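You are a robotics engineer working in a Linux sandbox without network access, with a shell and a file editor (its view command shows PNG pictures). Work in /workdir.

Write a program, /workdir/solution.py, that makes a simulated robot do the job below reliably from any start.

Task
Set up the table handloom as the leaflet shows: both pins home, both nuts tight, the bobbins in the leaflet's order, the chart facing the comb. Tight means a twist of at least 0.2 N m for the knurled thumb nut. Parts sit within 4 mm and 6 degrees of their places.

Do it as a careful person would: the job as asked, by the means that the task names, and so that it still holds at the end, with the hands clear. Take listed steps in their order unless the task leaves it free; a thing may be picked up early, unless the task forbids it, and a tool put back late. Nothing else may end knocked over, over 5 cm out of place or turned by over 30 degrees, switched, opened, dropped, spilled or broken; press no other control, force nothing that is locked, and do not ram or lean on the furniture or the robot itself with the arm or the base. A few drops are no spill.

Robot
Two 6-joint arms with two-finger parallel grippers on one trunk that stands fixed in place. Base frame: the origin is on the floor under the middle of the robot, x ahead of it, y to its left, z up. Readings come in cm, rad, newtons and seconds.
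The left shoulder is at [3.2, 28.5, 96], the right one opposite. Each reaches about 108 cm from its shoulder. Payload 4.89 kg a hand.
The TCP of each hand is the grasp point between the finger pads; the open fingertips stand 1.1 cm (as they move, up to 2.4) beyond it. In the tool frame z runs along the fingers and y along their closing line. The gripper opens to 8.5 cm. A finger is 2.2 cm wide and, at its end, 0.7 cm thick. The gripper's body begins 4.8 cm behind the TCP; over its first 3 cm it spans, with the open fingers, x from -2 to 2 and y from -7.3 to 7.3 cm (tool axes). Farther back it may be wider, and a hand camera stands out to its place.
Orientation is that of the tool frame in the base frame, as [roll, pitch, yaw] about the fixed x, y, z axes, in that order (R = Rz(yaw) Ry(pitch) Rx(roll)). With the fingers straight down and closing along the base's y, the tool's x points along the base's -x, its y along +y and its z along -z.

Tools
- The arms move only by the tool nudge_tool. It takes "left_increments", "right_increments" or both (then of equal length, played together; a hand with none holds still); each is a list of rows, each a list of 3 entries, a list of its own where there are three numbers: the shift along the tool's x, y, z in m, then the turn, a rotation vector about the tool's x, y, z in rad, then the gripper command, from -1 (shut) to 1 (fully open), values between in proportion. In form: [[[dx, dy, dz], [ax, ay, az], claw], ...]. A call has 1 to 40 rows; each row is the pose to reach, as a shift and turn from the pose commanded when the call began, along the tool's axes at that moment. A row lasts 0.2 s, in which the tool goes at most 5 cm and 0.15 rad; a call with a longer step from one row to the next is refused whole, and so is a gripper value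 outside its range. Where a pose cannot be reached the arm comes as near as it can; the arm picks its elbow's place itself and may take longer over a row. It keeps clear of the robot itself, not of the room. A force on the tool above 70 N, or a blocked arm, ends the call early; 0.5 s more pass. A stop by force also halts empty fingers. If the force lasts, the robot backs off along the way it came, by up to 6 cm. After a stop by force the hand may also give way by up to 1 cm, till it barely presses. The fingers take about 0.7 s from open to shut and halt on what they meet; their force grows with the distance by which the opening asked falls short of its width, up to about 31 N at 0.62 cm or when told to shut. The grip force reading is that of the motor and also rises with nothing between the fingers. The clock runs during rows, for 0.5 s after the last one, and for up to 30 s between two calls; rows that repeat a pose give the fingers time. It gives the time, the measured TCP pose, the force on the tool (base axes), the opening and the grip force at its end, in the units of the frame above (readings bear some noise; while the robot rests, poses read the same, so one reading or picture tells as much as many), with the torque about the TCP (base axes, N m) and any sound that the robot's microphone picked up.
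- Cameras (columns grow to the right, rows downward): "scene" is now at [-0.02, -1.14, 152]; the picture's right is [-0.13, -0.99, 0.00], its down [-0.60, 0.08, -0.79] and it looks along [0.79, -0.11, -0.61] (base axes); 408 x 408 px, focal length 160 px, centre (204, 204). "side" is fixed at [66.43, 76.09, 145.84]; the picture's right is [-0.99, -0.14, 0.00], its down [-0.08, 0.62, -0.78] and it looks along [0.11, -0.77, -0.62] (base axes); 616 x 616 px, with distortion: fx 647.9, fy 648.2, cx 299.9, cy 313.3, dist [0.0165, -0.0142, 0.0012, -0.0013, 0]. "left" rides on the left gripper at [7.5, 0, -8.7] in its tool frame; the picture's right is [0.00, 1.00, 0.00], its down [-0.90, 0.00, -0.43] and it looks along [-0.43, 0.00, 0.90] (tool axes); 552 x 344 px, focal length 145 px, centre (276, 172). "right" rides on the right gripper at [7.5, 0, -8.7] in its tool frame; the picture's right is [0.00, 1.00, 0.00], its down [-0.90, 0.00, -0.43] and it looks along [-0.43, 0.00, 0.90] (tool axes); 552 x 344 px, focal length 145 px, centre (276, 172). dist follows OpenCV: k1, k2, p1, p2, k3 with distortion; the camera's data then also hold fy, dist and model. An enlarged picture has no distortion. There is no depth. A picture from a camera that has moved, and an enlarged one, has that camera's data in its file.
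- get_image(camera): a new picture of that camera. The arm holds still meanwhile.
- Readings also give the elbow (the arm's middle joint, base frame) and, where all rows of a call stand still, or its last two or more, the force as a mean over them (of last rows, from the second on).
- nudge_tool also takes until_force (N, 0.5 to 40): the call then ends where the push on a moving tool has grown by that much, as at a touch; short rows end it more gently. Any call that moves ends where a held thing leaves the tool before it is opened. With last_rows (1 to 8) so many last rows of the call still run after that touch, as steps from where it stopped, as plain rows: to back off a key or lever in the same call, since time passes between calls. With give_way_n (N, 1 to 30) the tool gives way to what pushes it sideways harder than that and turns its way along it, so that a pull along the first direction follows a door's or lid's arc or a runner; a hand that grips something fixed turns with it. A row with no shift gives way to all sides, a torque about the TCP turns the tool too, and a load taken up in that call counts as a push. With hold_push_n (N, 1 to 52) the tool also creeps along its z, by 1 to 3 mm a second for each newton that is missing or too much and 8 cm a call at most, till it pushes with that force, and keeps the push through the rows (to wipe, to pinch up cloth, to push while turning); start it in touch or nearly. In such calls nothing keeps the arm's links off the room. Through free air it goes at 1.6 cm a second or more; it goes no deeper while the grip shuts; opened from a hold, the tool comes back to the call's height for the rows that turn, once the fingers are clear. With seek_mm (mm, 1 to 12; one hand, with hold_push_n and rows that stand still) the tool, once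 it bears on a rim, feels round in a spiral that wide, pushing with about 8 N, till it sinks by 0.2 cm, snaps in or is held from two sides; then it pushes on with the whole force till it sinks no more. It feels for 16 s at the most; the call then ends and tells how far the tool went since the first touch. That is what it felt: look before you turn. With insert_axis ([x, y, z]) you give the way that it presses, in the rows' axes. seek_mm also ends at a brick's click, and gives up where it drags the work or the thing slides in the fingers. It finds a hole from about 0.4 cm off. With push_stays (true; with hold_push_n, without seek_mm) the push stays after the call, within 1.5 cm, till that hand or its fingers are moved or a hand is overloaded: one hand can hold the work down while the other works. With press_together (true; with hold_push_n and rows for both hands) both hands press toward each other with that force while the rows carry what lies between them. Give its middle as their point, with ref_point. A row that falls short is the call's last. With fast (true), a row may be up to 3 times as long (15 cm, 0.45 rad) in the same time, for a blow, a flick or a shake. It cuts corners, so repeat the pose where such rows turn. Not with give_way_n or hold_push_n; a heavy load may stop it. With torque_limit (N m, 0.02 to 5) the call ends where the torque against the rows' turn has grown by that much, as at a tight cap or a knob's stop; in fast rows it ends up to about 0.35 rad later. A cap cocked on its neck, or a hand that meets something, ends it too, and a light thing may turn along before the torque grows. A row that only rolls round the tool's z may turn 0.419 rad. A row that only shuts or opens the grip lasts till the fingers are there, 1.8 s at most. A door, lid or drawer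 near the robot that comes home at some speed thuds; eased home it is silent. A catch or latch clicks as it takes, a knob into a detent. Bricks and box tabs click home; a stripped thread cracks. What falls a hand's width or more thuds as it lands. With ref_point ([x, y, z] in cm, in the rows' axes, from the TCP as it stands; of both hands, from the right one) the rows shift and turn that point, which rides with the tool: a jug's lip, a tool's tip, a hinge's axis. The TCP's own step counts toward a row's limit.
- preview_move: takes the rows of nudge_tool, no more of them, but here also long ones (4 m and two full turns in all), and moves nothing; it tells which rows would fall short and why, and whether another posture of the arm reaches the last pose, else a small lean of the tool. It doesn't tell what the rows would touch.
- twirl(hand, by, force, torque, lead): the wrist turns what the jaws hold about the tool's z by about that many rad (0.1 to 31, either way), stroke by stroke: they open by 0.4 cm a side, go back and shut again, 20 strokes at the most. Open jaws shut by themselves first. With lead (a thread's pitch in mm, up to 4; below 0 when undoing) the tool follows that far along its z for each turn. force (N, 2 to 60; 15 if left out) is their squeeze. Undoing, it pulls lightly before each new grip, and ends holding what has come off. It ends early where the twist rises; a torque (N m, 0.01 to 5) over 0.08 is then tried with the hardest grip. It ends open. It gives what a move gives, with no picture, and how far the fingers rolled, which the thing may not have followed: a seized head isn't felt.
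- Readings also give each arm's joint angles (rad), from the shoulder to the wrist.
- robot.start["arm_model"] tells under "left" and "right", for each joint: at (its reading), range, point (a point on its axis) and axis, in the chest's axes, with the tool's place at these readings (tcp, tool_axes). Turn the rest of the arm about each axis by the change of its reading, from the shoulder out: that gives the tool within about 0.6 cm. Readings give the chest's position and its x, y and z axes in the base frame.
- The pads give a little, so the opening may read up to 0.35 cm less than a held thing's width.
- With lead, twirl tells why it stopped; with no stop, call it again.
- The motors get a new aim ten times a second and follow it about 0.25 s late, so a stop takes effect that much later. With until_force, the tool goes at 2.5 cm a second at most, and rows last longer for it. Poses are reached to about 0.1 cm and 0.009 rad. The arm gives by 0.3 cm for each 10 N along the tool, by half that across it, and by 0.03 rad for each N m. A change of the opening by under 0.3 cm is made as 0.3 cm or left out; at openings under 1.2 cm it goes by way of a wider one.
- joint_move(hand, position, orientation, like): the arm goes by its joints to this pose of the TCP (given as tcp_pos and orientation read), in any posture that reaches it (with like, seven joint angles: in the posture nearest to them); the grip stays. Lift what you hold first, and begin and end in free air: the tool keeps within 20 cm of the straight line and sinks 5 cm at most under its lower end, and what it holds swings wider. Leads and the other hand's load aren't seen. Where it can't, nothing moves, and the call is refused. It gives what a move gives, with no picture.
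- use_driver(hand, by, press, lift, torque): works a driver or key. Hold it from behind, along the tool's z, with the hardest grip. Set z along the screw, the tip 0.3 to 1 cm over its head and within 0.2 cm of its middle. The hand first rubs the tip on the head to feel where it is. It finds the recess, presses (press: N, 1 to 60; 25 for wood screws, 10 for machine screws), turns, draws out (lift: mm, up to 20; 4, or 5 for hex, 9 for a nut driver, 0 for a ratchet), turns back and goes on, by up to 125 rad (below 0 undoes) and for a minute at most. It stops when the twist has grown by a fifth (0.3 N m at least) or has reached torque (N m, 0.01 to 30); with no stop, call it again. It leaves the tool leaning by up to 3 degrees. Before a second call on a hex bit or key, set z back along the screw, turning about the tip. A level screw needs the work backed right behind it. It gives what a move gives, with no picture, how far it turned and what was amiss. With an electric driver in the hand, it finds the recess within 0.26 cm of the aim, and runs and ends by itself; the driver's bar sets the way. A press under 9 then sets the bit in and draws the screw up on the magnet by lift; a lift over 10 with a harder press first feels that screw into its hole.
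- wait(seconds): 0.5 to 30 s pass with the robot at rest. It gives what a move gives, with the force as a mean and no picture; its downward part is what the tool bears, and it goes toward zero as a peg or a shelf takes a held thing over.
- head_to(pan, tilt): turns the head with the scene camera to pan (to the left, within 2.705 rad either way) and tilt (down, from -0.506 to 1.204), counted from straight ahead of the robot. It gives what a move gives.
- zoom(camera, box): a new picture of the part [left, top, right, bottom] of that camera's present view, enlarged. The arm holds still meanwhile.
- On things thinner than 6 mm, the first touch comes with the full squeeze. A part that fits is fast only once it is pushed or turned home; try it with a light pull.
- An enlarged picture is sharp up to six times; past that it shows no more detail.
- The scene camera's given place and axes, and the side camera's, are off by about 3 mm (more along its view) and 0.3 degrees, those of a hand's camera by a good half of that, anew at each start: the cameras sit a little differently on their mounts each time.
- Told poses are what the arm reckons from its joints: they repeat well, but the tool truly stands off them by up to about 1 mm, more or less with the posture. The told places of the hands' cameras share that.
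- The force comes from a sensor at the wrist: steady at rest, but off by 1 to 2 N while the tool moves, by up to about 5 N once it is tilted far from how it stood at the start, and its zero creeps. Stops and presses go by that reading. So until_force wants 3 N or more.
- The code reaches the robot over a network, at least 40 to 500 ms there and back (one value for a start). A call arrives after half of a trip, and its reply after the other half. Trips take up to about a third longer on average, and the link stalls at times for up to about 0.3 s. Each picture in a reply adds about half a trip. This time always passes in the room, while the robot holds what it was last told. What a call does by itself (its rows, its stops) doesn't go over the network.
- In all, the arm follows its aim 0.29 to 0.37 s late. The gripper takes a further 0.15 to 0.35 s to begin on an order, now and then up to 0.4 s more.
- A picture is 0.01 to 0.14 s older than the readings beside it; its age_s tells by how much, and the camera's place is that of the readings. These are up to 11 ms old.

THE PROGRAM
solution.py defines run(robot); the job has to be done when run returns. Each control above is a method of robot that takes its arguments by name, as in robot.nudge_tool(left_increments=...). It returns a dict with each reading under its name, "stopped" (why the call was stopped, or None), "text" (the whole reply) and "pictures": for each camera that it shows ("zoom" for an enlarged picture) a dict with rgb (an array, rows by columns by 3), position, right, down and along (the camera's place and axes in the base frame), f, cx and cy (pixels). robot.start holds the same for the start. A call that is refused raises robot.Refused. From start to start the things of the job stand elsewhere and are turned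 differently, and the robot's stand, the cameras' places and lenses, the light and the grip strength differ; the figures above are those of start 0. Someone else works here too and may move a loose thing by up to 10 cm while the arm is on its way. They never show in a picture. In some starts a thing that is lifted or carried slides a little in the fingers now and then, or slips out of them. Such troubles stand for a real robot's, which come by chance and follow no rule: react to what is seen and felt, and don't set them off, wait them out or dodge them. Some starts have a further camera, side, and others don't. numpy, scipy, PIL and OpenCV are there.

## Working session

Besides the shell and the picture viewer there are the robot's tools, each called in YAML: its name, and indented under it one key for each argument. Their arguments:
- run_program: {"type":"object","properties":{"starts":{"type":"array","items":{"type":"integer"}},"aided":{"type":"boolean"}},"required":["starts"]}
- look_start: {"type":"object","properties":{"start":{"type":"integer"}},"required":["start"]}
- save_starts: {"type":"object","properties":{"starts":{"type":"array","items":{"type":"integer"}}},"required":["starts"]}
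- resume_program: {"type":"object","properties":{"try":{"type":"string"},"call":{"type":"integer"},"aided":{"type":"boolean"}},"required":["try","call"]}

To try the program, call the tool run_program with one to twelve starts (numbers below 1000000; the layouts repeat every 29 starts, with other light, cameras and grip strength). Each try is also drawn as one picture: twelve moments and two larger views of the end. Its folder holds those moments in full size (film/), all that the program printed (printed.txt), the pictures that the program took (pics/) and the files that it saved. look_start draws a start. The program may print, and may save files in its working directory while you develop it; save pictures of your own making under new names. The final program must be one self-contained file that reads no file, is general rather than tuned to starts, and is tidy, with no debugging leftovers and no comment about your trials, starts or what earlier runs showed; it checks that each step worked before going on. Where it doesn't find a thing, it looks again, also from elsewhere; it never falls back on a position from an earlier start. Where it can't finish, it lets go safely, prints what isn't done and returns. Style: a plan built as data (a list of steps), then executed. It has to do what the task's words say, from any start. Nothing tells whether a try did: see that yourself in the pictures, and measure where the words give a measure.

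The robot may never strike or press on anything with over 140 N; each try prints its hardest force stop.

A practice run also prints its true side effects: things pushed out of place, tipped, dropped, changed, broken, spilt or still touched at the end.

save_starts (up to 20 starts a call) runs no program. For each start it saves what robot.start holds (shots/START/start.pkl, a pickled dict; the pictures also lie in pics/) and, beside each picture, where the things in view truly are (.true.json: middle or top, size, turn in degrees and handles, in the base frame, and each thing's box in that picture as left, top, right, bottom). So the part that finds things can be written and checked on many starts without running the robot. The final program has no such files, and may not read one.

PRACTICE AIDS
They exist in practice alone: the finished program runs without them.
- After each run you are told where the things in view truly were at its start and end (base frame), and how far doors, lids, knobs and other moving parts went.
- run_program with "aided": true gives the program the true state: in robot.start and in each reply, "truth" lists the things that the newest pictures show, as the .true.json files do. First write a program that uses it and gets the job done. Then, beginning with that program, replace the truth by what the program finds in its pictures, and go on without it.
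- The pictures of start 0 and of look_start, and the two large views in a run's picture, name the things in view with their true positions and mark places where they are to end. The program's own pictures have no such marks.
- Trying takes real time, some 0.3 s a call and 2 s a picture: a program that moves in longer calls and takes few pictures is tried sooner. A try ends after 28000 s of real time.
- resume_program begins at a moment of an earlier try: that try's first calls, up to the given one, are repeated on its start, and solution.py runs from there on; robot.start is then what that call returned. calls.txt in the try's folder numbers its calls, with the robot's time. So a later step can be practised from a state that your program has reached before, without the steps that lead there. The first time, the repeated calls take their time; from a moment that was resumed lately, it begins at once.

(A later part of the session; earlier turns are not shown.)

```bash
cd /workdir && cat src/h_seats.py src/i_plan.py
```

```text
# ---------------------------------------------------------------- putting parts into their seats
# A seat is set by marks on the parts that bear it; its way lists the offsets by which the part comes in.

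Seat = namedtuple('Seat', 'name kind marks way peg', defaults=[None])
Fit = namedtuple('Fit', 'merit support pose')
SIDES = {'left': -POST_X, 'right': POST_X}
IN_PLACE = 0.3
THREAD_HEIGHT, THREAD_LEAD, STROKE, TIGHT = 0.63, 1.0, 1.8, 0.3


def seat_pose(bench, seat):
    """Where the part belongs, by the places of the parts that bear it."""
    marks = np.array([carry(bench.loom[host].pose, point) for host, point in seat.marks])
    axes = rigid(axes=bench.base.pose[:3, :3])
    if len(marks) > 1:
        axes = swing(axes[:3, 0], marks[1] - marks[0]) @ axes
    return shift(*marks.mean(0)) @ axes


def seat_stop(bench, seat, part):
    way = carry(rigid(axes=bench.base.pose[:3, :3]), seat.way)
    return Stop(bench, part, seat_pose(bench, seat), way, (2 if seat.kind is CHART else 1) * OPENING, seat.kind is NUT)


def sight_seat(bench, arm, seat, part, regions):
    """Fits the part and the parts that bear it to new pictures from both hands and the head; gives the views."""
    free = list(dict.fromkeys([bench.base, part] + [bench.loom[host] for host, _ in seat.marks]))
    watched = bench.watch(arm, np.vstack(regions + [extent(part, 1), extent(bench.base, 0)]))
    views = bench.look(arm, regions) + watched
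    seen = list(dict.fromkeys(free + list(bench.loom.values())))
    adjust(free + [view.mount for view in watched], seen, views, bench.things)
    if bench.base.support < SURE:
        adjust([bench.base], list(bench.loom.values()), views, bench.things, WIDE)
        adjust(free + [view.mount for view in watched], seen, views, bench.things)
    if bench.base.support < DOUBTFUL:
        raise Trouble('the base is not where it was')
    return views


def line_up(bench, arm, seat, twin, doubt):
    """Brings the held part over its seat and gives the tool pose in which it is home."""
    part = arm.load

    def home():
        return seat_pose(bench, seat) @ twin @ inverse(part.local)

    hover = shift(*seat_stop(bench, seat, part).way[0])
    bench.travel(arm, hover @ home())
    for _ in range(4):
        marks = [carry(bench.loom[host].pose, point) for host, point in seat.marks]
        views = sight_seat(bench, arm, seat, part, [around([mark, carry(hover, mark)], 2.5) for mark in marks])
        find_in_hand(bench, arm, views, doubt)
        if part.support < DOUBTFUL:
            break
        doubt = False
        if misplacement(part.kind, part.pose, hover @ seat_pose(bench, seat) @ twin) < 0.45:
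            return home()
        arm.move([shift(z=0.5) @ hover @ home(), hover @ home()], pace=1.0)
    raise Trouble(f'the {seat.name} could not be lined up')


def insert(bench, arm, seat, twin):
    """Feels the held part down into its seat and eases off; where it meets something, lifts it and lines it up again."""
    slack, beyond = (THREAD_HEIGHT + 0.2, 0) if seat.kind is NUT else (IN_PLACE, 0.12)
    for attempt, force in enumerate((5, 5, 8) if seat.kind is NUT else (9, 12, 15)):
        home = line_up(bench, arm, seat, twin, attempt > 0)
        way = seat_stop(bench, seat, arm.load).way
        outward = unit(way[-1])
        arm.move([shift(*offset) @ home for offset in [*way[1:], -beyond * outward]], pace=0.5, until_force=force)
        short = (arm.pose[:3, 3] - home[:3, 3]) @ outward
        if short < slack:
            if seat.kind in (COMB, CHART):
                arm.move([shift(z=0.15) @ arm.pose])
            return
        arm.move([shift(*offset) @ home for offset in way[::-1] if offset @ outward > short - 0.1] or [arm.pose], pace=1.0)
    raise Trouble(f'the {seat.name} does not go in')


def push_home(bench, arm, seat, twin):
    """Pushes the held pin in by stages and looks after each, for the light base slides where the pin meets something.

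    Near home the fingers take the pin afresh, so that it does not bind in its holes."""
    def shortfall():
        return -(inverse(seat_pose(bench, seat)) @ pin.pose)[1, 3]

    def push_to(aim):
        arm.move([shift(*(shortfall() - aim) * bench.base.pose[:3, 1]) @ arm.pose], pace=0.5, until_force=15)

    pin = arm.load
    arm.move([shift(*-(PIN_SHANK + 0.3) * bench.base.pose[:3, 1]) @ line_up(bench, arm, seat, twin, False)], pace=0.5)
    for aim in (PIN_SHANK - 1.5, 0.8, -0.3, -0.3, -0.3):
        if aim < 0:
            arm.set_gap(arm.grasp + SNUG)
            arm.set_gap(0)
        push_to(aim)
        sight_seat(bench, arm, seat, pin, [extent(pin, 2)])
        if shortfall() < 0.12:
            return
        if shortfall() > max(aim + 1, 2.5):
            push_to(PIN_SHANK + 1.2)
            raise Trouble(f'the {seat.name} does not go in')


def is_seated(bench, seat, part, views, benefit=0.04):
    """Fits the part in its seat, short of it, leaning there and anywhere near; tells whether it fits best in the seat.

    The seat has the benefit of the doubt, the more so against the loose fit, which may slide along the line of sight."""
    def fit(pose, handicap, spread=ON_LOOM):
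        part.put(pose, spread, pivot=np.zeros(3) if spread is ON_LOOM else None)
        adjust([part], [part], views, bench.things, (0.15, 0.1, 0.06, 0.04))
        return Fit(part.support - handicap, part.support, part.pose)

    screwed_on = seat.kind is NUT and f'{seat.name} tight' not in bench.achieved
    home, outward = seat_pose(bench, seat) @ shift(z=THREAD_HEIGHT * screwed_on), unit(seat_stop(bench, seat, part).way[-1])
    loose = fit(part.pose, benefit + 0.1, astray(part.kind))
    is_near = np.linalg.norm(part.middle - carry(home, part.shape.middle)) < IN_PLACE and seat.kind is not PIN
    right, wrong = [fit(home, 0)], [fit(shift(*reach * outward) @ home, benefit) for reach in (0.5, 1.0, 1.6)]
    if seat.kind in (COMB, CHART):
        (right if seat.kind is CHART else wrong).extend(fit(home @ turn(X, lean), benefit) for lean in (-5, 5))
    (right if is_near else wrong).append(loose._replace(pose=right[0].pose) if is_near else loose)
    best = max(right + wrong, key=lambda each: each.merit)
    part.support = best.support
    if best.support > DOUBTFUL and any(each is best for each in right):
        part.put(best.pose, ON_LOOM, bench.base, np.zeros(3))
        bench.loom[seat.name] = part
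    else:
        part.put(best.pose, astray(part.kind))
        bench.loom.pop(seat.name, None)
    return seat.name in bench.loom


def has_fallen_in(bench, seat):
    """Whether a part that got away has ended up in this seat."""
    for part in bench.spare(seat.kind) if seat.peg is None else bobbin_for(bench, seat.peg):
        if not bench.holder(part) and misplacement(part.kind, part.pose, seat_pose(bench, seat)) < 1:
            for arm in bench.arms:
                bench.park(arm)
            part.way_in = seat_stop(bench, seat, part).way
            return is_seated(bench, seat, part, sight_seat(bench, bench.arms[0], seat, part, [extent(part, 2)]), 0.0)
    return False


def part_for(bench, seat):
    """Of the parts that suit the seat: one in a hand, else the nearest that needs no second grip, else the nearest."""
    def is_handy(part):
        return bench.holder(part) or best_hold(holds(bench.arms, part.kind.grips), [seat_stop(bench, seat, part), resting(bench, part)])

    parts = bench.spare(seat.kind) if seat.peg is None else bobbin_for(bench, seat.peg)
    if not parts:
        raise Trouble(f'the {seat.name} is nowhere to be seen')
    parts.sort(key=lambda part: 0 if bench.holder(part) else np.linalg.norm(part.middle - seat_pose(bench, seat)[:3, 3]))
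    return next(filter(is_handy, parts), parts[0]) if len(parts) > 1 else parts[0]


def install(seat, bench):
    """Takes a part to its seat and leaves it there; the chart, should it tip in its slot, is pinched upright again."""
    def check():
        if not is_seated(bench, seat, part, sight_seat(bench, arm, seat, part, [extent(part, 2)])):
            raise Trouble(f'the {seat.name} is not in its seat')

    if has_fallen_in(bench, seat):
        return
    part = part_for(bench, seat)
    goal = seat_stop(bench, seat, part)
    part.goal = goal.pose
    arm, pose = fetch(bench, part, goal)
    bench.park(bench.other(arm))
    (push_home if seat.kind is PIN else insert)(bench, arm, seat, inverse(goal.pose) @ pose)
    tool, part.way_in = arm.pose, goal.way
    if seat.kind is NUT:
        part.put(part.pose, LEVEL)
        arm.load = None
        arm.twirl(1.0, TIGHT, THREAD_LEAD)
        arm.move([arm.pose @ BACK_OFF], pace=1.5)
    else:
        let_go(arm, goal.opening)
    check()
    for _ in range(4):
        if seat.kind is CHART and angle_between(part.pose[:3, 2], Z) > 3:
            arm.move([tool @ BACK_OFF, tool], pace=0.5, until_force=5)
            arm.set_gap(0)
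            let_go(arm, goal.opening)
            check()


def tighten(seat, bench):
    """Screws a nut down in short strokes that keep the fingers off the pegs, till it twice holds against the twist."""
    free_hands(bench)
    nut = bench.loom[seat.name]
    stop = seat_stop(bench, seat, nut)
    if not (hold := best_hold(holds(bench.arms, NUT.grips), [stop])):
        raise Trouble(f'no hand gets at the {seat.name}')
    (arm, grip), stalls = hold, 0
    twin = inverse(stop.pose) @ stop.best(*hold)[1]
    bench.park(bench.other(arm))
    bench.travel(arm, shift(z=THREAD_HEIGHT) @ stop.pose @ twin @ grip.pose @ BACK_OFF)
    arm.set_gap(grip.width + 1.2)
    sight_seat(bench, arm, seat, nut, [extent(nut, 2)])
    home = seat_pose(bench, seat) @ twin @ grip.pose
    height = (inverse(seat_pose(bench, seat)) @ nut.pose)[2, 3]
    arm.move([shift(z=height) @ home], pace=0.5, until_force=5)
    for _ in range(40):
        arm.move([shift(z=max(height, 0.1)) @ home @ turn(Z, -SWEEP)])
        rolled = arm.twirl(STROKE, TIGHT, THREAD_LEAD)
        height -= rolled * THREAD_LEAD / (20 * math.pi)
        stalls = stalls + 1 if 'twist' in (arm.stopped or '') else 0
        if stalls >= 2 and rolled < 0.2:
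            break
    arm.move([home @ BACK_OFF], pace=1.5)
    nut.put(seat_pose(bench, seat) @ shift(z=max(height, 0)), ON_LOOM, bench.base, np.zeros(3))
    if stalls < 2:
        raise Trouble(f'the {seat.name} does not tighten')
    if height > IN_PLACE:
        raise Trouble(f'the {seat.name} sticks above the head rail')
    bench.achieved.add(f'{seat.name} tight')


def studs_in_reach(bench, pose):
    """Whether a plumb hand will get at both nuts with the base in this pose."""
    def reaches(arm, x):
        nut = pose @ shift(x, 0, PLATE_TOP + POST_LENGTH + RAIL_THICKNESS + THREAD_HEIGHT)
        posture = arm.posture(nut @ NUT.grips[0].pose @ BACK_OFF)
        return posture and posture.elbow > 0.36

    return all(any(reaches(arm, x) for arm in bench.arms) for x in SIDES.values())


def draw_base_near(bench):
    """Slides the base by the least that brings both nuts within reach."""
    free_hands(bench)
    base = bench.base
    moves = sorted(itertools.product(np.arange(0, -12, -0.5), np.arange(-3, 3.1, 0.5), range(-12, 13, 3)),
                   key=lambda move: math.hypot(move[0], move[1], 0.3 * move[2]))
    for x, y, yaw in moves:
        pose = shift(x, y) @ base.pose @ turn(Z, yaw)
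        if (studs_in_reach(bench, shift(x=1.0) @ pose)
                and all(has_room(bench, base, blend(base.pose, pose, share), 0.7 * share) for share in (1, 0.5))
                and slide(bench, base, pose)):
            return
    raise Trouble('the base cannot be brought within reach')


# ---------------------------------------------------------------- the plan

def on_uprights(y, z):
    return [(f'{side} upright', (0, y, z)) for side in SIDES]


def from_above(depth, clearance=3.6):
    return [(0, 0, depth + clearance), (0, 0, depth + 0.3)]


def over_hook(side):
    return [(0, 2.2 * side, 3.0), (0, 0.6 * side, 2.2), (0, 0.25 * side, 1.7), (0, 0.05 * side, 0.6)]


FRAME = [
    *(Seat(f'{side} upright', UPRIGHT, [('base', (x, 0, PLATE_TOP))], from_above(SOCKET_TOP - PLATE_TOP))
      for side, x in SIDES.items()),
    *(Seat(f'{side} pin', PIN, [('base', (x, -SOCKET_FACE, PIN_Z))], [(0, -PIN_SHANK - 1.2, 0), (0, -PIN_SHANK - 0.3, 0)])
      for side, x in SIDES.items()),
    Seat('comb', COMB, [('base', (0, COMB_Y, PLATE_TOP))], from_above(SLOT_TOP - PLATE_TOP)),
    Seat('chart', CHART, [('base', (0, CHART_Y, PLATE_TOP))], from_above(SLOT_TOP - PLATE_TOP)),
    Seat('lower beam', BEAM, on_uprights(-HOOK_Y, HOOK_SEATS[0] + 0.5),
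         [(0, -2.8, 4.2), (0, -2.0, 3.0), (0, -0.8, 2.2), (0, -0.25, 1.8), (0, -0.05, 0.6)]),
    Seat('front rod', ROD, on_uprights(-HOOK_Y, HOOK_SEATS[1] + 0.5),
         [(0, -2.6, 2.6), (0, -0.8, 2.1), (0, -0.25, 1.7), (0, -0.05, 0.6)]),
    Seat('back rod', ROD, on_uprights(HOOK_Y, HOOK_SEATS[1] + 0.5), over_hook(1)),
    Seat('upper beam', BEAM, on_uprights(-HOOK_Y, HOOK_SEATS[2] + 0.5), over_hook(-1)),
    Seat('head rail', RAIL, on_uprights(0, POST_LENGTH), from_above(STUD_LENGTH, 1.6)),
]
NUTS = [Seat(f'{side} nut', NUT, [(f'{side} upright', (0, 0, POST_LENGTH + RAIL_THICKNESS))], [(0, 0, 2.6), (0, 0, 1.4)])
        for side in SIDES]
BOBBINS = [Seat(f'bobbin {peg + 1}', BOBBIN, [('head rail', (x, 0, RAIL_THICKNESS))], from_above(PEG_LENGTH, 2.2), peg)
           for peg, x in enumerate(PEG_XS)][::-1]


def inspect(bench):
    """With the hands clear, looks whether every part is still in its seat."""
    for arm in bench.arms:
        bench.park(arm)
    region, parts = np.vstack([extent(part, 1) for part in bench.loom.values()]), list(bench.loom.values())
    cameras = [arm.camera for arm in bench.arms] + [bench.head]
    views = [View(camera.picture(region), Body(camera.mount.pose, HAND_CAMERA), bench.limbs()) for camera in cameras]
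    adjust(parts + [view.mount for view in views], parts, views, bench.things)
    if bench.base.support < DOUBTFUL:
        raise Trouble('the base is not where it was')
    for seat in FRAME + NUTS + BOBBINS:
        part = bench.loom[seat.name]
        if part.shown > 0.5 and part.support < 0.5 * DOUBTFUL:
            bench.lose(part)
            bench.achieved.discard(f'{seat.name} tight')
            raise Trouble(f'the {seat.name} has left its seat')
        if seat.kind is COMB and not is_seated(bench, seat, part, views, 0.1):
            raise Trouble(f'the {seat.name} has tipped in its slot')
    bench.achieved.add('inspected')


Step = namedtuple('Step', 'name act is_done')


def achieving(name, act, mark):
    return Step(name, act, lambda bench: mark in bench.achieved)


def installing(seat):
    return Step(f'put the {seat.name} in place', functools.partial(install, seat), lambda bench: seat.name in bench.loom)


def tightening(seat):
    return achieving(f'tighten the {seat.name}', functools.partial(tighten, seat), f'{seat.name} tight')


def is_near_enough(bench):
    return 'base' in bench.loom and ('right nut tight' in bench.achieved or studs_in_reach(bench, bench.base.pose))


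PLAN = [
    achieving('calibrate the cameras', calibrate, 'calibrated'),
    achieving('find the parts and read the leaflet', take_stock, 'surveyed'),
    Step('stand the base within reach', draw_base_near, is_near_enough),
    *map(installing, FRAME),
    *(step(seat) for seat in NUTS for step in (installing, tightening)),
    *map(installing, BOBBINS),
    achieving('inspect the loom', inspect, 'inspected'),
]
PATIENCE = 6


def undone(bench):
    return [step for step in PLAN if not step.is_done(bench)]


def give_up(bench):
    """Lays down what the hands hold and takes them clear."""
    for arm in bench.arms:
        try:
            if arm.has_dropped:
                arm.load = None
            if arm.load and not lay_down(bench, arm, back=True):
                arm.move([shift(z=TABLE_TOP - arm.pose[2, 3]) @ arm.pose], pace=0.5, until_force=4)
                let_go(arm)
            bench.travel(arm, shift(62, 30 * arm.side, TABLE_TOP + 34) @ tool_axes())
        except Exception as trouble:
            print(f'clearing the {arm.name} hand: {trouble}')


def run(robot):
    """Does the first step of the plan that is not done, again and again; after a trouble it takes stock anew."""
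    bench, setbacks = Bench(robot), Counter()
    while (steps := undone(bench)) and setbacks[steps[0].name] < PATIENCE:
        try:
            steps[0].act(bench)
        except Exception as trouble:
            print(f'{steps[0].name}: {trouble}')
            setbacks[steps[0].name] += 1
            bench.achieved.discard('surveyed')
    if steps:
        give_up(bench)
        print('not done:', '; '.join(step.name for step in steps if step is not PLAN[1] or len(bench.loom) < 2))
    else:
        print('the loom is set up')
```

```bash
cd /workdir && cat dev/debug.py dev/full.py dev/upto.py dev/build.py dev/d3.py dev/d2.py dev/v.py dev/L dev/sub.py; cp -r src bak/src_0900
```

```text
# ==== DEV ONLY
import os, pickle, time, traceback
np.set_printoptions(precision=2, suppress=True, linewidth=200)
def show(T): return f'{np.round(T[:3,3],2)}{np.round(Rotation.from_matrix(T[:3,:3]).as_euler("xyz",degrees=True),1)}'
_count = [0]
def overlay(view, sightings, up=1.0):
    im = cv2.resize(np.clip(view.tone**2-6,0,255), None, fx=up, fy=up, interpolation=cv2.INTER_CUBIC); im = (255*(np.clip(im,0,255)/255.)**0.7).astype(np.uint8)
    for s in sightings:
        if s.view is view:
            for p, n, w in zip(view.project(carry(s.thing.pose, s.points)), s.normals, s.misses()[1]):
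                q = (p+0.5)*up-0.5; t = n[::-1]*(1,-1)*1.2
                cv2.line(im, tuple(((q-t)*16).astype(int)), tuple(((q+t)*16).astype(int)), (0,255,0) if w > .4 else (255,0,255), 1, cv2.LINE_AA, 4)
    return im
_adjust = adjust
QUIET = [0]
def adjust(free, seen, views, others, *a, **k):
    before = [b.pose.copy() for b in free]
    r = _adjust(free, seen, views, others, *a, **k)
    if QUIET[0]: return r
    _count[0] += 1
    print(f'  fit{_count[0]}', '; '.join(f'{b.name or "cam"} {b.support:.2f}/{b.shown:.1f} d{carry(b.pose,b.pivot)-carry(p,b.pivot)}{np.degrees(to_twist(b.pose@inverse(p))[3:]).round(1)}' for b, p in zip(free, before) if b.name))
    if not os.environ.get('NOPIC'):
        ims = [overlay(v, r) for v in views[:6]]; h = max(i.shape[0] for i in ims)
        cv2.imwrite(f'fit{_count[0]:03d}.jpg', np.hstack([np.pad(i, ((0,h-i.shape[0]),(0,3),(0,0))) for i in ims])[..., ::-1], [cv2.IMWRITE_JPEG_QUALITY, 85])
    return r
_move = Arm.move
def _logged(self, waypoints, *a, **k):
    r = _move(self, waypoints, *a, **k); T = waypoints[-1]
    if 'slip' in r['text'] or 'left the' in r['text']: print('  TEXT', r['text'][-300:])
    if k.get('until_force') or k.get('hold_push_n') or k.get('torque_limit') or self.stopped or VERBOSE:
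        print(f'  t{r["time_s"]} {self.name} -> {show(T)} err{self.pose[:3,3]-T[:3,3]} F{r[self.name+"_contact_force"]} gap{self.gap} {self.stopped or ""}')
    return r
Arm.move = _logged
VERBOSE = False
class Counted:
    def __init__(self, robot):
        self.robot, self.start, self.n = robot, dict(robot.start), 0
        if 'left' not in (self.start.get('pictures') or {}) or 'scene' not in self.start['pictures']:
            self.start['pictures'] = {c: robot.get_image(camera=c)['pictures'][c] for c in ('left', 'right', 'scene')}; self.n = 3
    def __getattr__(self, name):
        f = getattr(self.robot, name)
        if name == 'Refused': return f
        def call(**k):
            self.n += 1; r = f(**k)
            for line in r.get('text', '').split('\n'):
                if 'sound' in line.lower() or 'heard' in line.lower(): print('  SOUND', line[:200])
            return r
        return call
def why(bench, arm, tool):
    names = ['room'] + [t.name for t in bench.things if t is not arm.load] + ['ohand', 'owrist', 'ofore']
    load = [(arm.load.shape, tool @ arm.load.local)] if arm.load else []
    out = []
    for mn, m in zip(['hand', 'wrist', 'fore', 'load'], arm.limbs(tool) + load):
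        for n, o in zip(names, bench.obstacles(arm.load) + bench.other(arm).limbs()):
            r = Bench.room([m], [o], 1.8)
            if r < 1.8: out.append(f'{mn}/{n} {r:.2f}')
    p = arm.posture(tool)
    print('   at', show(tool), np.array(p[:4]) if p else None, out)
_route = Bench.route
def _r(self, arm, target, m):
    r = _route(self, arm, target, m)
    if r is None: why(self, arm, arm.pose); why(self, arm, target)
    elif VERBOSE: print('  route', [p[:3,3].round() for p in r])
    return r
Bench.route = _r
BENCH = [None]; PICS = [0]
_binit = Bench.__init__
def _bi(self, robot): _binit(self, robot); BENCH[0] = self
Bench.__init__ = _bi
_vinit = View.__init__
def _vi(self, picture, *a):
    _vinit(self, picture, *a); self.key = (np.round(picture['position'], 2).tolist(), round(float(picture['f']), 1), round(float(picture['cx']), 1), round(float(picture['cy']), 1))
View.__init__ = _vi
KINDS = {k.name: k for k in globals().copy().values() if isinstance(k, Kind)}
def dump_body(bench, t):
    ref = lambda a: None if a is None else next((arm.name for arm in bench.arms if arm.hand is a), None) or bench.things.index(a)
    return dict(name=t.name, kind=t.kind and t.kind.name, local=t.local, prior=t.prior, anchor=ref(t.anchor), spread=t.spread, pivot=t.pivot,
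                extra={k: v for k, v in vars(t).items() if k not in ('name', 'kind', 'local', 'prior', 'anchor', 'spread', 'pivot', 'shape')})
def snapshot(bench):
    return dict(head=bench.head.mount.pose, things=[dump_body(bench, t) for t in bench.things], loom={k: bench.things.index(t) for k, t in bench.loom.items()},
                arms=[dict(pose=a.pose, gap=a.gap, claw=a.claw, grasp=a.grasp, mount=a.camera.mount.pose, load=a.load and bench.things.index(a.load)) for a in bench.arms],
                extra={k: v for k, v in vars(bench).items() if k in ('wanted', 'achieved')})
def other_shape(name):
    return KINDS[name].shape
def restore(bench, s, poses=False):
    bench.things = [Body(np.eye(4), ASTRAY, KINDS[d['kind']].shape if d['kind'] else other_shape(d['name']), d['name'], KINDS.get(d['kind'])) for d in s['things']]
    for t, d in zip(bench.things, s['things']):
        t.local, t.prior, t.spread, t.pivot = d['local'], d['prior'], d['spread'], d['pivot']; vars(t).update(d['extra'])
        a = d['anchor']; t.anchor = None if a is None else bench.arms[a == 'right'].hand if isinstance(a, str) else bench.things[a]
    bench.loom = {k: bench.things[i] for k, i in s['loom'].items()}; vars(bench).update(s['extra'])
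    bench.head.mount.put(s.get('head', bench.head.mount.pose), HEAD_CAMERA)
    for a, d in zip(bench.arms, s['arms']):
        a.claw = d['claw']; a.grasp = d.get('grasp', 0); a.camera.mount.put(d['mount'], CALIBRATED, pivot=carry(inverse(LENS), Z)); a.load = None if d['load'] is None else bench.things[d['load']]
        if poses: a.hand.local, a.gap = d['pose'], d['gap']
_adjust2 = adjust
def adjust(free, seen, views, others, *a, **k):
    bench = BENCH[0]
    if not QUIET[0] and bench and all(t in bench.things for t in seen) and not os.environ.get('NOPIC'):
        s = snapshot(bench); s.update(free=[bench.things.index(t) for t in free if t in bench.things], seen=[bench.things.index(t) for t in seen],
            views=[(v.key, v.mount.pose, v.mount in free) for v in views])
        pickle.dump(s, open(f'fit{_count[0]+1:03d}.pkl', 'wb'))
    return _adjust2(free, seen, views, others, *a, **k)

import sys
LOG=open('log.txt','w',buffering=1); _print=print; RESUME=None; SKIP=()
def print(*a,**k):
    k.pop('flush',None); _print(*a,file=LOG,**k)
    if a and str(a[0]).startswith('not done'): a=(a[0],a[1][:40])
    if sys._getframe(1).f_code.co_name in('run','give_up') or str(a[0] if a else '').startswith('!'): _print(*a,**k)
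NOW=[0]
_read=Arm.read
def _rd(self,reply): NOW[0]=reply.get('time_s',NOW[0]); return _read(self,reply)
Arm.read=_rd
_twirl=Arm.twirl
def _tw(self,*a):
    r=_twirl(self,*a); print(f'  t{NOW[0]} twirl {r:.2f} {show(self.pose)} gap{self.gap} {self.stopped or ""}'); return r
Arm.twirl=_tw
_bi2=Bench.__init__
def _bi3(self,robot):
    _bi2(self,robot)
    if RESUME: restore(self,RESUME)
Bench.__init__=_bi3
_lose=Bench.lose
def _ls(self,t): print(f'! lost {t.name} {t.support:.2f}/{t.shown:.1f} at {t.middle}'); _lose(self,t)
Bench.lose=_ls
def _tell(name):
    f=globals()[name]
    def g(*a,**k):
        print(f' > {name} t{NOW[0]}',*[x.name for x in a if isinstance(x,(Arm,Body,Seat))]); return f(*a,**k)
    globals()[name]=g
for _n in('slide','make_room','lay_down','hand_over','find_in_hand','close_in','line_up','set_down'): _tell(_n)
_pick=pick
def pick(bench,arm,grip,source):
    try: _pick(bench,arm,grip,source)
    finally: print(f'  weight {source.part.name} {arm.tare-arm.lift:.1f}')
LASTV=[0]; _ov=overview
def overview(*a): LASTV[0]=_ov(*a); return LASTV[0]
def _quiet(name):
    f=globals()[name]
    def g(bench,*a):
        q=QUIET[0]; QUIET[0]=1; part=a[1] if name=='is_seated' else a[0].load; p=part.pose.copy(); S=[]; global adjust; old=adjust
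        def adjust(*x,**k): r=old(*x,**k); S.append(round(part.support,2)); LASTF[:]=[x[2],r]; return r
        try: r=f(bench,*a)
        finally: QUIET[0]=q; adjust=old
        print(f'  {name} {part.name} {r} support {part.support:.2f} moved {part.middle-carry(p,part.shape.middle)} {gap_between(p,part.pose)[1]:.1f}deg',np.array(S if len(S)<9 else [S[0],max(S)]))
        if name=='find_in_hand' and len(a)==2: adjust([],[part],a[1],bench.things,(0.04,)) if 0 else PIC(bench,part,a[1])
        return r
    globals()[name]=g
LASTF=[]
def PIC(bench,part,views):
    _count[0]+=1; r=[s for v in views for s in [Sighting(v,part,bench.things)] if len(s.points) and not s.match(0.04)]; print(f'  pic{_count[0]}')
    ims=[overlay(v,r) for v in views[:6]]; h=max(i.shape[0] for i in ims)
    cv2.imwrite(f'fit{_count[0]:03d}.jpg',np.hstack([np.pad(i,((0,h-i.shape[0]),(0,3),(0,0))) for i in ims])[...,::-1],[cv2.IMWRITE_JPEG_QUALITY,85])
_quiet('is_seated'); _quiet('find_in_hand')
_bo=Bench.back_out
def _bo2(self,arm): print('! back out',arm.name,show(arm.pose)); _bo(self,arm)
Bench.back_out=_bo2
def _wrap(step):
    def act(bench):
        n=bench.robot.n; print(f'== {step.name} call {n} t{NOW[0]} cpu{time.process_time():.0f}')
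        pickle.dump(snapshot(bench),open(f'state_{n}.pkl','wb')); QUIET[0]=step is _PLAN[1]
        try: step.act(bench)
        except Trouble: _print(f'[call {n}-{bench.robot.n} t{NOW[0]:.0f}]',end=' '); raise
        except Exception: traceback.print_exc(file=sys.stdout); traceback.print_exc(file=LOG); raise
        finally:
            if step is _PLAN[0] or QUIET[0]: print('  mounts',*[show(a.camera.mount.pose) for a in bench.arms])
            if QUIET[0]:
                print('  stock',' '.join(f'{t.name[:4]}{t.support:.2f}/{t.shown:.1f}' for t in bench.things),'missing',missing(bench))
                cv2.imwrite(f'stock_{n}.jpg',np.vstack([np.pad(i,((0,2),(0,max(0,1700-i.shape[1])),(0,0)))[:,:1700] for i in [overlay(v,[s for t in bench.things for s in [Sighting(v,t,bench.things)] if len(s.points) and not s.match(0.08)]) for v in LASTV[0]]])[...,::-1],[cv2.IMWRITE_JPEG_QUALITY,85])
    return step._replace(act=act,is_done=lambda b:step.is_done(b) or any(s in step.name for s in SKIP))
_PLAN=PLAN; PLAN=[_wrap(s) for s in PLAN]
_run=run
def run(robot):
    robot=Counted(robot); _run(robot); pickle.dump(snapshot(BENCH[0]),open(f'state_{robot.n}.pkl','wb')); print(f'end call {robot.n} t{NOW[0]} cpu{time.process_time():.0f}')

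def upto(name): del PLAN[next(i for i,s in enumerate(PLAN) if name in s.name)+1:]
# build.py [extra files...] [-r state.pkl]
import sys,glob,base64
args=sys.argv[1:]; tail=''
if '-r' in args:
    i=args.index('-r'); tail=f"\nimport base64\nRESUME=pickle.loads(base64.b64decode({base64.b64encode(open(args[i+1],'rb').read())!r}))\n"; del args[i:i+2]
open('/workdir/solution.py','w').write(''.join(open(f).read() for f in sorted(glob.glob('/workdir/src/*.py'))+args)+tail)
# dry run from a saved state: d3.py run call
__name__='x'
exec(open('/workdir/dev/d2.py').read())
_pick=pick
def pick(bench,arm,grip,source):
    print(f'  pick {source.part.name} {arm.name} w{grip.width} cost{grip.cost:.1f} open{source.opening} {show(source.best(arm,grip)[1]@grip.pose)}',flush=True); _pick(bench,arm,grip,source)
def load_state(run,call):
    f=Fake(int(run.split('start')[1])%29); bench=Bench(f); restore(bench,pickle.load(open(f'/workdir/runs/{run}/state_{call}.pkl','rb')),poses=True)
    f.width=lambda h:bench.arms[h=='right'].grasp
    for a in bench.arms: f.r[a.name+'_tcp_pos']=a.pose[:3,3]; f.r[a.name+'_orientation']=Rotation.from_matrix(a.pose[:3,:3]).as_euler('xyz'); f.r[a.name+'_finger_gap']=a.gap
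    bench.achieved.add('surveyed'); return bench
def steps(bench,n=1):
    for step in undone(bench)[:n]:
        t=time.process_time()
        try: step.act(bench); print('\n ok',step.name,round(time.process_time()-t))
        except Trouble as e: print('\n TROUBLE',step.name,e,round(time.process_time()-t)); return False
    return True
if len(sys.argv)>2 and 'start' in sys.argv[1]: steps(load_state(sys.argv[1],int(sys.argv[2])),int(sys.argv[3]) if len(sys.argv)>3 else 1)
__name__='x'
exec(open('/workdir/dev/dry.py').read())
def explain(bench,stop,arm,grips,n=6):
    names=['room']+[t.name for t in bench.things if t is not stop.part]
    opts=sorted(((a+g.cost,i,j) for i,g in enumerate(grips) for j,a in enumerate(stop.awkwardness(g))))[:n]
    for a,i,j in opts:
        g=grips[i]; tool=stop.poses[j]@g.pose; out=[]
        for tn,t,gap in [('at',tool,g.width+OPENING),('off',stand_off(arm,tool),g.width+OPENING),('hov',shift(*stop.way[0])@tool,g.width)] if len(stop.way) else []:
            if not arm.posture(t): out.append(tn+' unreach'); continue
            for mn,m in zip(['hand','wrist','fore'],arm.limbs(t,gap)):
                for nm,o in zip(names,bench.obstacles(stop.part)):
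                    r=Bench.room([m],[o],0.3)
                    if r<0.3: out.append(f'{tn}:{mn}/{nm} {r:.2f}')
        print('  ',arm.name,round(a,2),show(tool),round(stop.hindrance(arm,g,stop.poses[j]),2),out)
exec(open('/workdir/dev/base.py').read())
from fake import Fake
from PIL import Image
def pics_of(run):
    out=[]
    for j in sorted(glob.glob(f'/workdir/runs/{run}/pics/*.json')):
        if j.endswith('true.json'): continue
        d=json.load(open(j)); d['file']=j[:-4]+'png'; out.append(d)
    return out
_P={}
def load_fit(run,k):
    """bench and views as they were just before fit k"""
    s=pickle.load(open(f'/workdir/runs/{run}/fit{k:03d}.pkl','rb')); st=int(run.split('start')[1])
    f=Fake(st%29); bench=Bench(f); restore(bench,s,poses=True)
    if run not in _P: _P[run]=pics_of(run)
    views=[]
    for key,mount,free in s['views']:
        d=next(d for d in _P[run] if np.allclose(d['position'],key[0],atol=.011) and abs(d['f']-key[1])<.11 and abs(d['cx']-key[2])<.11 and abs(d['cy']-key[3])<.11 and (st:=1) and int(os.path.basename(d['file'])[:3])>=s.get('pic',0))
        cands=[e for e in _P[run] if all(np.allclose(e[q],d[q],atol=.011) for q in('position','f','cx','cy'))]
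        t=os.path.getmtime(f'/workdir/runs/{run}/fit{k:03d}.pkl'); d=cands[0] if len(cands)==1 else min(cands,key=lambda e:abs(os.path.getmtime(e['file'])-t))
        views.append(View(dict(d,rgb=np.float32(Image.open(d['file']).convert('RGB'))),Body(mount,HAND_CAMERA),bench.limbs())); views[-1].free=free
    return bench,views,[bench.things[i] for i in s['free']],[bench.things[i] for i in s['seen']]
def rect(view,pose,xr,zr,s=36,y=0):
    xs=np.arange(xr[0],xr[1],1/s); zs=np.arange(zr[1],zr[0],-1/s); G=np.stack(np.broadcast_arrays(xs[None],y,zs[:,None]),-1)
    im=view.sample(view.project(carry(pose,G.reshape(-1,3))).reshape(len(zs),len(xs),2))**2-6; im=(255*(np.clip(im,0,255)/255)**.7).astype(np.uint8)
    for x in range(math.ceil(xr[0]),math.ceil(xr[1])): cv2.line(im,(round((x-xr[0])*s),0),(round((x-xr[0])*s),8),(0,255,255))
    for z in range(math.ceil(zr[0]),math.ceil(zr[1])): cv2.line(im,(0,round((zr[1]-z)*s)),(8,round((zr[1]-z)*s)),(0,255,255))
    return im
#!/bin/bash
# L run from-pattern lines [width]
grep -v "  stock\|  mounts" /workdir/runs/$1/log.txt | awk -v pat="$2" '$0~pat{p=1} p' | grep -v "twirl 1.80" | head -${3:-30} | cut -c1-${4:-200}
def sub(path, old, new, count=1):
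    path='/workdir/'+path; s=open(path).read(); assert old in s, (path, old); open(path,'w').write(s.replace(old,new,count))
```

```bash
cd /workdir && ls runs | tail -40; ls runs/028_start323 | head -30; ls runs/028_start323/pics | wc -l; ls runs/028_start323/pics | head; cat dev/fake.py dev/dry.py; cat dev/d4.py; df -h . | tail -1
```

```text
021_start205
021_start207
021_start208
021_start209
021_start211
021_start212
021_start213
021_start214
021_start215
021_start216
021_start223
022_start304
022_start305
022_start306
022_start307
022_start308
022_start309
022_start311
022_start312
022_start313
022_start314
022_start315
022_start316
023_start308
024_start308
025_start308
026_start305
027_start308
028_start317
028_start318
028_start319
028_start320
028_start321
028_start322
028_start323
028_start324
028_start325
028_start326
028_start340
028_start342
calls.txt
film
film.png
fit001.jpg
fit002.jpg
fit003.jpg
fit003.pkl
fit004.jpg
fit004.pkl
fit005.jpg
fit005.pkl
fit006.jpg
fit007.jpg
fit007.pkl
fit008.jpg
fit008.pkl
fit009.jpg
fit009.pkl
fit010.jpg
fit010.pkl
fit011.jpg
fit012.jpg
fit012.pkl
fit013.jpg
fit013.pkl
fit014.jpg
fit014.pkl
fit015.jpg
fit015.pkl
fit016.jpg
494
000_left.json
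000_left.png
000_right.json
000_right.png
000_scene.json
000_scene.png
000_side.json
000_side.png
001_zoom.json
001_zoom.png
# kinematic dry run without pictures
import numpy as np,pickle
from scipy.spatial.transform import Rotation
class Fake:
    class Refused(Exception): pass
    def __init__(s,start): s.start=pickle.load(open(f'/workdir/shots/{start}/start.pkl','rb')); s.r=dict(s.start); s.r['stopped']=None; s.r['text']=''; s.tw=0; s.width=lambda h:0
    def twirl(s,hand,by,**k):
        s.tw+=by; t=s.tw>39; s.r['time_s']+=9
        if s.tw>42: s.tw=0
        s.r[hand+'_finger_gap']=4.0; s.r[hand+'g']=0
        return dict(s.r,stopped='the twist' if t else None,**{'fingers rolled':0.01 if t else by})
    def nudge_tool(s,**k):
        for h in('left','right'):
            rows=k.get(h+'_increments')
            if not rows: continue
            assert len(rows)<=40
            p=np.zeros(3);q=Rotation.identity()
            for d,a,g in rows:
                assert np.linalg.norm(np.array(d)-p)<=.05 and (Rotation.from_rotvec(a)*q.inv()).magnitude()<=.15 and -1<=g<=1
                p=np.array(d);q=Rotation.from_rotvec(a)
            R=Rotation.from_euler('xyz',s.r[h+'_orientation'])
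            s.r[h+'_tcp_pos']=np.array(s.r[h+'_tcp_pos'])+100*R.apply(p); s.r[h+'_orientation']=(R*q).as_euler('xyz')
            key=h+'g'
            if g>-1: s.r[h+'_finger_gap']=(g+1)*4.25
            elif s.r.get(key,1)>-1: s.r[h+'_finger_gap']=s.width(h)
            s.r[key]=g; s.r['time_s']=round(s.r['time_s']+.2*len(rows)+.7,1)
        return dict(s.r)
exec(open('/workdir/dev/base.py').read())
from fake import Fake
import warnings; warnings.simplefilter('ignore')
os.chdir('/tmp'); LAY=layouts()
class V: mount=None
Bench.look=Bench.watch=lambda *a,**k:[V]
def adjust(free,seen,*a,**k):
    for t in seen: t.support=0.8; t.shown=1
def is_seated(bench,seat,part,views,*a):
    part.support=.8; part.put(seat_pose(bench,seat)@shift(z=THREAD_HEIGHT*(seat.kind is NUT and f'{seat.name} tight' not in bench.achieved)),ON_LOOM,bench.base,np.zeros(3)); bench.loom[seat.name]=part; return True
Camera.picture=lambda *a:None
View=lambda *a:V
Arm.move=_move
def seed(bench,s):
    items=LAY[s]; B,L=frames(items); R=B@shift(31.9,0,0)@turn(Z,2)
    def add(kind,pose): bench.things.append(Body(pose,ON_TABLE,kind.shape,kind.name,kind)); return bench.things[-1]
    bench.loom['base']=add(BASE,B); add(HOLDER,L); add(RACK,R); add(LEAFLET,B@shift(-12,19,0)@turn(Z,-8))
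    for x in(4.5,-8.5): add(UPRIGHT,L@shift(x,16.23,.6))
    for x in(8.5,-5): add(PIN,L@shift(x,-6.3,1.4)@turn(Z,90))
    add(COMB,L@shift(7.5,7.73,.6)); add(CHART,L@shift(-6.03,7.73,.6))
    for x in(-2.03,10.5): add(NUT,L@shift(x,13.74,.6))
    bench.wanted=np.random.rand(6,3)
    for x,c in zip((-11,-6.6,-2.2,2.2,6.6,11),(1,3,5,0,2,4)): add(BOBBIN,L@shift(x,0,.6)).colour=bench.wanted[c]
    for kind,name,xs in((RAIL,'rail',[-10]),(BEAM,'beam',[-5,0]),(ROD,'rod',[4.5,8.5])):
        got=[i for i in items if name in i[0]]
        for i in got: add(kind,shift(*i[1])@turn(Z,i[2])@turn(X,i[3] if kind is RAIL else 0)@shift(*-kind.shape.middle))
        for x in xs[::-1]+[13,17,21]:
            p=R@shift(x,0,1.6-kind.shape.low[2])@turn(Z,90)
            if len(bench.all(kind))<len(xs) and bench.room([(kind.shape,p)],[(t.shape,t.pose) for t in bench.things[4:]],1)>=1: add(kind,p)
    bench.achieved|={'calibrated'}
for name in('lay_down','hand_over','draw_base_near'):
    def wrap(f,name=name):
        def g(*a,**k):
            b=a[0].base.pose.copy(); r=f(*a,**k); print(' ',name,a[1].name if len(a)>1 else show(inverse(b)@a[0].base.pose),bool(r),end=';'); return r
        return g
    globals()[name]=wrap(globals()[name])
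PLAN[2]=PLAN[2]._replace(act=draw_base_near)
def dry(s):
    f=Fake(s); bench=Bench(f); seed(bench,s); f.width=lambda h:bench.arms[h=='right'].grasp
    for a in bench.arms: a.hand.local=shift(78,27*a.side,110)@tool_axes(0,10); f.r[a.name+'_tcp_pos']=a.pose[:3,3]; f.r[a.name+'_orientation']=Rotation.from_matrix(a.pose[:3,:3]).as_euler('xyz')
    bench.achieved.add('surveyed'); t0=time.process_time(); print('==',s,end=' ')
    for step in PLAN:
        if not step.is_done(bench):
            t=time.process_time()
            try: step.act(bench)
            except Trouble as e: print('TROUBLE',step.name,e); break
            if time.process_time()-t>8: print(' slow',step.name,round(time.process_time()-t),end=';')
    print(' robot',f.r['time_s'],'cpu',round(time.process_time()-t0),flush=True)
    return bench
if __name__=='__main__':
    for s in sys.argv[1:]: dry(int(s))
# toppled parts at random places: d4.py kindname n
import sys; args=sys.argv[1:]; sys.argv=sys.argv[:1]
exec(open('/workdir/dev/d3.py').read())
_ho=hand_over
rng=np.random.default_rng(int(args[1]))
for name in args[0].split(','):
  for trial in range(int(args[2])):
    s=int(rng.choice([0,3,5,6,7,8,10,11,12,14])); f=Fake(s); bench=Bench(f); seed(bench,s); f.width=lambda h:bench.arms[h=='right'].grasp
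    for a in bench.arms: a.hand.local=shift(78,27*a.side,110)@tool_axes(0,10); f.r[a.name+'_tcp_pos']=a.pose[:3,3]; f.r[a.name+'_orientation']=Rotation.from_matrix(a.pose[:3,:3]).as_euler('xyz')
    bench.achieved.add('surveyed'); kind=KINDS[name]; seats=FRAME+NUTS+BOBBINS; first=[x for x in seats if x.kind is kind][int(rng.integers(2))*-1]
    for seat in seats[:seats.index(first)]:
        p=(bench.spare(seat.kind) if seat.peg is None else bobbin_for(bench,seat.peg))[0]; p.put(seat_pose(bench,seat),ON_LOOM,bench.base); bench.loom[seat.name]=p
    part=(bench.spare(kind) if first.peg is None else bobbin_for(bench,first.peg))[0]; at=part.middle.copy(); tray=bench.all(HOLDER)[0]
    while True:
        rest=kind.rests[-1 if rng.random()<.5 or len(kind.rests)<2 else 1]; p=ways_to_lie(kind,[rest],[rng.uniform(0,360)],1)[0]; xy=at[:2]+rng.uniform(-10,10,2)
        p=shift(*xy,74)@p
        if bench.room([(kind.shape,p)],[(tray.shape,tray.pose)],0.0)<-0.01: p=shift(z=.62)@p
        if bench.room([(kind.shape,p)],[(t.shape,t.pose) for t in bench.things if t is not part],0.0)>=-0.01: break
    part.put(p,ASTRAY); print('==',name,s,show(p),flush=True); t=time.process_time()
    for o in bench.spare(kind):
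        if o is not part and first.peg is None: o.kind=o.kind._replace(name='x')
    try: install(first,bench); print('\n   ok',round(time.process_time()-t),flush=True)
    except Trouble as e: print('\n   TROUBLE',e,round(time.process_time()-t),flush=True)
/dev/vda        252G  5.1G   77G   7% /
```

```bash
cd /workdir && for r in 323 324 325 340 342; do echo "=== $r"; cut -c1-170 runs/028_start$r/printed.txt | head -40; ls runs/028_start$r/stock*; done
```

```text
=== 323
[call 358-380 t859] put the right nut in place: the nut slipped out of the fingers
! lost nut 0.70/2.8 at [70.58  0.43 87.25]
[call 396-396 t865] put the right nut in place: no grip gets at the nut
[call 410-410 t865] put the right nut in place: no grip gets at the nut
[call 424-424 t865] put the right nut in place: no grip gets at the nut
[call 438-438 t865] put the right nut in place: no grip gets at the nut
[call 452-452 t865] put the right nut in place: no grip gets at the nut
not done: put the right nut in place; tighten the 
end call 468 t914.3 cpu122
runs/028_start323/stock_380.jpg
runs/028_start323/stock_396.jpg
runs/028_start323/stock_410.jpg
runs/028_start323/stock_424.jpg
runs/028_start323/stock_438.jpg
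runs/028_start323/stock_452.jpg
runs/028_start323/stock_6.jpg
=== 324
[call 97-132 t192] put the right pin in place: the right pin is not in its seat
[call 302-311 t500] put the left nut in place: the nut slipped out of the fingers
! lost nut 0.66/2.8 at [86.19 11.85 90.49]
[call 398-440 t966] put the right nut in place: no grip gets at the nut
! lost nut 0.04/7.4 at [72.62 20.42 74.65]
[call 459-493 t1059] put the right nut in place: the right nut does not go in
[call 511-528 t1094] put the right nut in place: the right nut does not go in
[call 546-563 t1128] put the right nut in place: the right nut does not go in
[call 581-598 t1162] put the right nut in place: the right nut does not go in
[call 616-633 t1196] put the right nut in place: the right nut does not go in
not done: put the right nut in place; tighten the 
end call 659 t1229.9 cpu150
runs/028_start324/stock_132.jpg
runs/028_start324/stock_311.jpg
runs/028_start324/stock_440.jpg
runs/028_start324/stock_493.jpg
runs/028_start324/stock_528.jpg
runs/028_start324/stock_563.jpg
runs/028_start324/stock_598.jpg
runs/028_start324/stock_6.jpg
runs/028_start324/stock_633.jpg
=== 325
[call 242-256 t438] put the head rail in place: the head rail is not where it was
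[call 272-276 t468] put the head rail in place: the head rail is not where it was
[call 292-328 t555] put the head rail in place: the head rail does not go in
the loom is set up
end call 641 t1541.3 cpu159
runs/028_start325/stock_256.jpg
runs/028_start325/stock_276.jpg
runs/028_start325/stock_328.jpg
runs/028_start325/stock_6.jpg
=== 340
[call 35-39 t60] stand the base within reach: the base is not where it was
! lost base 0.15/7.2 at [ 88.63 -12.26  76.59]
[call 189-219 t310] put the chart in place: the chart does not go in
[call 236-253 t356] put the chart in place: the chart does not go in
[call 269-291 t404] put the chart in place: the chart does not go in
[call 307-340 t489] put the chart in place: the chart does not go in
[call 415-429 t695] put the back rod in place: no grip gets at the rod
! lost rod 0.47/6.3 at [ 95.   -39.6   74.44]
[call 445-464 t833] put the back rod in place: the nut slipped out of the fingers
! lost nut 0.73/2.8 at [88.2   7.5  78.57]
! lost rod 0.45/0.4 at [95.01 18.03 74.67]
[call 480-489 t884] put the back rod in place: the fingers missed the rod
! lost rod 0.33/3.7 at [ 83.28 -55.45  74.89]
[call 505-517 t948] put the back rod in place: no grip gets at the rod
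! lost rod 0.55/0.6 at [94.68 18.23 74.74]
[call 533-533 t985] put the back rod in place: no grip gets at the rod
! lost rod 0.47/1.6 at [ 86.84 -41.12  74.71]
[call 547-547 t985] put the back rod in place: no grip gets at the rod
! lost rod 0.13/0.4 at [95.17 18.26 74.9 ]
not done: put the back rod in place; put the upper
end call 563 t1062.6 cpu1098
runs/028_start340/stock_219.jpg
runs/028_start340/stock_253.jpg
runs/028_start340/stock_291.jpg
runs/028_start340/stock_340.jpg
runs/028_start340/stock_39.jpg
runs/028_start340/stock_429.jpg
runs/028_start340/stock_464.jpg
runs/028_start340/stock_489.jpg
runs/028_start340/stock_517.jpg
runs/028_start340/stock_533.jpg
runs/028_start340/stock_547.jpg
runs/028_start340/stock_6.jpg
=== 342
[call 159-171 t335] put the comb in place: the comb slipped out of the fingers
! lost comb 0.64/5.9 at [ 74.47 -12.3   86.8 ]
[call 187-199 t405] put the comb in place: no grip gets at the comb
! lost comb 0.48/5.9 at [94.17 26.81 75.43]
[call 215-224 t462] put the comb in place: the fingers missed the comb
! lost comb 0.40/5.7 at [90.15 13.63 77.77]
[call 240-266 t564] put the comb in place: no grip gets at the comb
[call 282-282 t573] put the comb in place: no grip gets at the comb
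! lost comb 0.49/4.2 at [83.51  8.91 74.28]
[call 297-297 t585] put the comb in place: no grip gets at the comb
! lost comb 0.53/5.8 at [94.27 27.2  75.22]
not done: put the comb in place; put the chart in 
end call 313 t627.0 cpu141
runs/028_start342/stock_171.jpg
runs/028_start342/stock_199.jpg
runs/028_start342/stock_224.jpg
runs/028_start342/stock_266.jpg
runs/028_start342/stock_282.jpg
runs/028_start342/stock_297.jpg
runs/028_start342/stock_6.jpg
```

```bash
cd /workdir && sed -n 378,398p runs/028_start323/calls.txt | cut -c1-220; cat runs/028_start323/pics/001_zoom.json; ls runs/028_start323/pics | tail -8; ls runs/028_start323 | grep -v "^fit"; cat dev/base.py | head -50
```

```text
378 854.6 s nudge_tool
379 856.8 s nudge_tool
380 859.3 s nudge_tool
381 861.7 s nudge_tool
382 865.4 s nudge_tool
383 865.4 s zoom
384 865.5 s zoom
385 865.6 s zoom
386 865.7 s zoom
387 865.8 s zoom
388 865.9 s zoom
389 866.0 s zoom
390 866.0 s zoom
391 866.1 s zoom
392 866.2 s zoom
393 866.3 s zoom
394 866.4 s zoom
395 866.5 s zoom
396 866.6 s zoom
397 875.3 s zoom
398 875.4 s zoom
{"position": [58.86, 23.74, 111.32], "right": [0.0011, 1.0, -0.0019], "down": [0.9021, -0.0002, 0.4314], "along": [0.4314, -0.0022, -0.9021], "f": 509.8, "cx": 272.3, "cy": 21.5, "age_s": 0.029}511_zoom.json
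511_zoom.png
512_zoom.json
512_zoom.png
513_zoom.json
513_zoom.png
514_zoom.json
514_zoom.png
calls.txt
film
film.png
log.txt
pics
printed.txt
solution.py
state_0.pkl
state_110.pkl
state_141.pkl
state_162.pkl
state_190.pkl
state_212.pkl
state_23.pkl
state_230.pkl
state_248.pkl
state_266.pkl
state_287.pkl
state_307.pkl
state_34.pkl
state_358.pkl
state_380.pkl
state_396.pkl
state_410.pkl
state_424.pkl
state_438.pkl
state_452.pkl
state_468.pkl
state_59.pkl
state_6.pkl
state_79.pkl
stock_380.jpg
stock_396.jpg
stock_410.jpg
stock_424.jpg
stock_438.jpg
stock_452.jpg
stock_6.jpg
import sys,glob,os
sys.path.insert(0,'/workdir/dev')
for _f in sorted(glob.glob('/workdir/src/*.py'))+['/workdir/dev/debug.py']: exec(compile(open(_f).read(),_f,'exec'),globals())
from geo import hcat,vcat,save,ortho
def small(a,s): return cv2.resize(a,None,fx=s,fy=s,interpolation=cv2.INTER_AREA)
class Replay:
    def __init__(s,f): s.start,s.log=pickle.load(open(f,'rb')); s.i=0
    def __getattr__(s,name):
        def call(**k):
            n,_,r=s.log[s.i]; s.i+=1; assert n==name,(n,name,s.i)
            return dict(r,pictures={c:dict(p,rgb=cv2.imdecode(p['rgb'],-1)) for c,p in r['pictures'].items()})
        return call
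def logged_views(run):
    """bench restored from state.pkl, and the views of the log (tiles joined)"""
    rp=Replay(f'/workdir/runs/{run}/log.pkl'); bench=Bench(rp); restore(bench,pickle.load(open(f'/workdir/runs/{run}/state.pkl','rb')))
    cams={c.name:c for c in [a.camera for a in bench.arms]+[bench.head]}; groups=[]
    for n,k,r in rp.log:
        if n=='nudge_tool':
            for a in bench.arms: a.read(r)
            groups.append(None)
        if n=='zoom':
            p=dict(r['pictures']['zoom']); p['rgb']=cv2.imdecode(p['rgb'],-1)
            if groups[-1] and groups[-1][0]==k['camera'] and abs(groups[-1][1][0]['f']-p['f'])<1: groups[-1][1].append(p)
            else: groups.append((k['camera'],[p],bench.limbs()))
    views=[]
    for cam,tiles,limbs in filter(None,groups):
        cols=sum(abs(t['cy']-tiles[0]['cy'])<5 for t in tiles)
        rgb=joined([joined([t['rgb'] for t in tiles[i:i+cols]],1) for i in range(0,len(tiles),cols)],0)
        views.append(View(dict(tiles[0],rgb=rgb),cams[cam].mount,limbs)); views[-1].name=cam
    return bench,views,rp.start.get('truth')
def errors(bench,truth):
    out=[]
    for t in truth:
        c=np.array(t['centre']); b=min((b for b in bench.things if b.kind not in(HOLDER,RACK)),key=lambda b:np.linalg.norm(b.middle-c)); out.append((b.name,b.middle-c))
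    return out
import re,json
def layouts():
    out={}
    for blk in open('/workdir/dev/summ.txt').read().split('== ')[1:]:
        L=blk.strip().split('\n'); s=int(L[0].split()[0]); items=[]
        for l in L[1:]:
            m=re.match(r'\s*(.*?) (\[.*?\]) (\[.*?\]) (\S+) (\S+) ',l+' ')
            items.append((m[1],np.array(json.loads(m[2])),float(m[4]),float(m[5])))
        if s<29: out[s]=items
    return out
def frames(items):
    g=lambda n:[i for i in items if n in i[0]]
    b=g('base')[0]; B=shift(*b[1][:2],74)@turn(Z,b[2])
    c,e=g('cream')[0][1],g('green')[0][1]; L=shift(*((c+e)/2)[:2],74)@turn(Z,heading(e-c))
    return B,L
```

View /workdir/runs/028_start323/stock_380.jpg

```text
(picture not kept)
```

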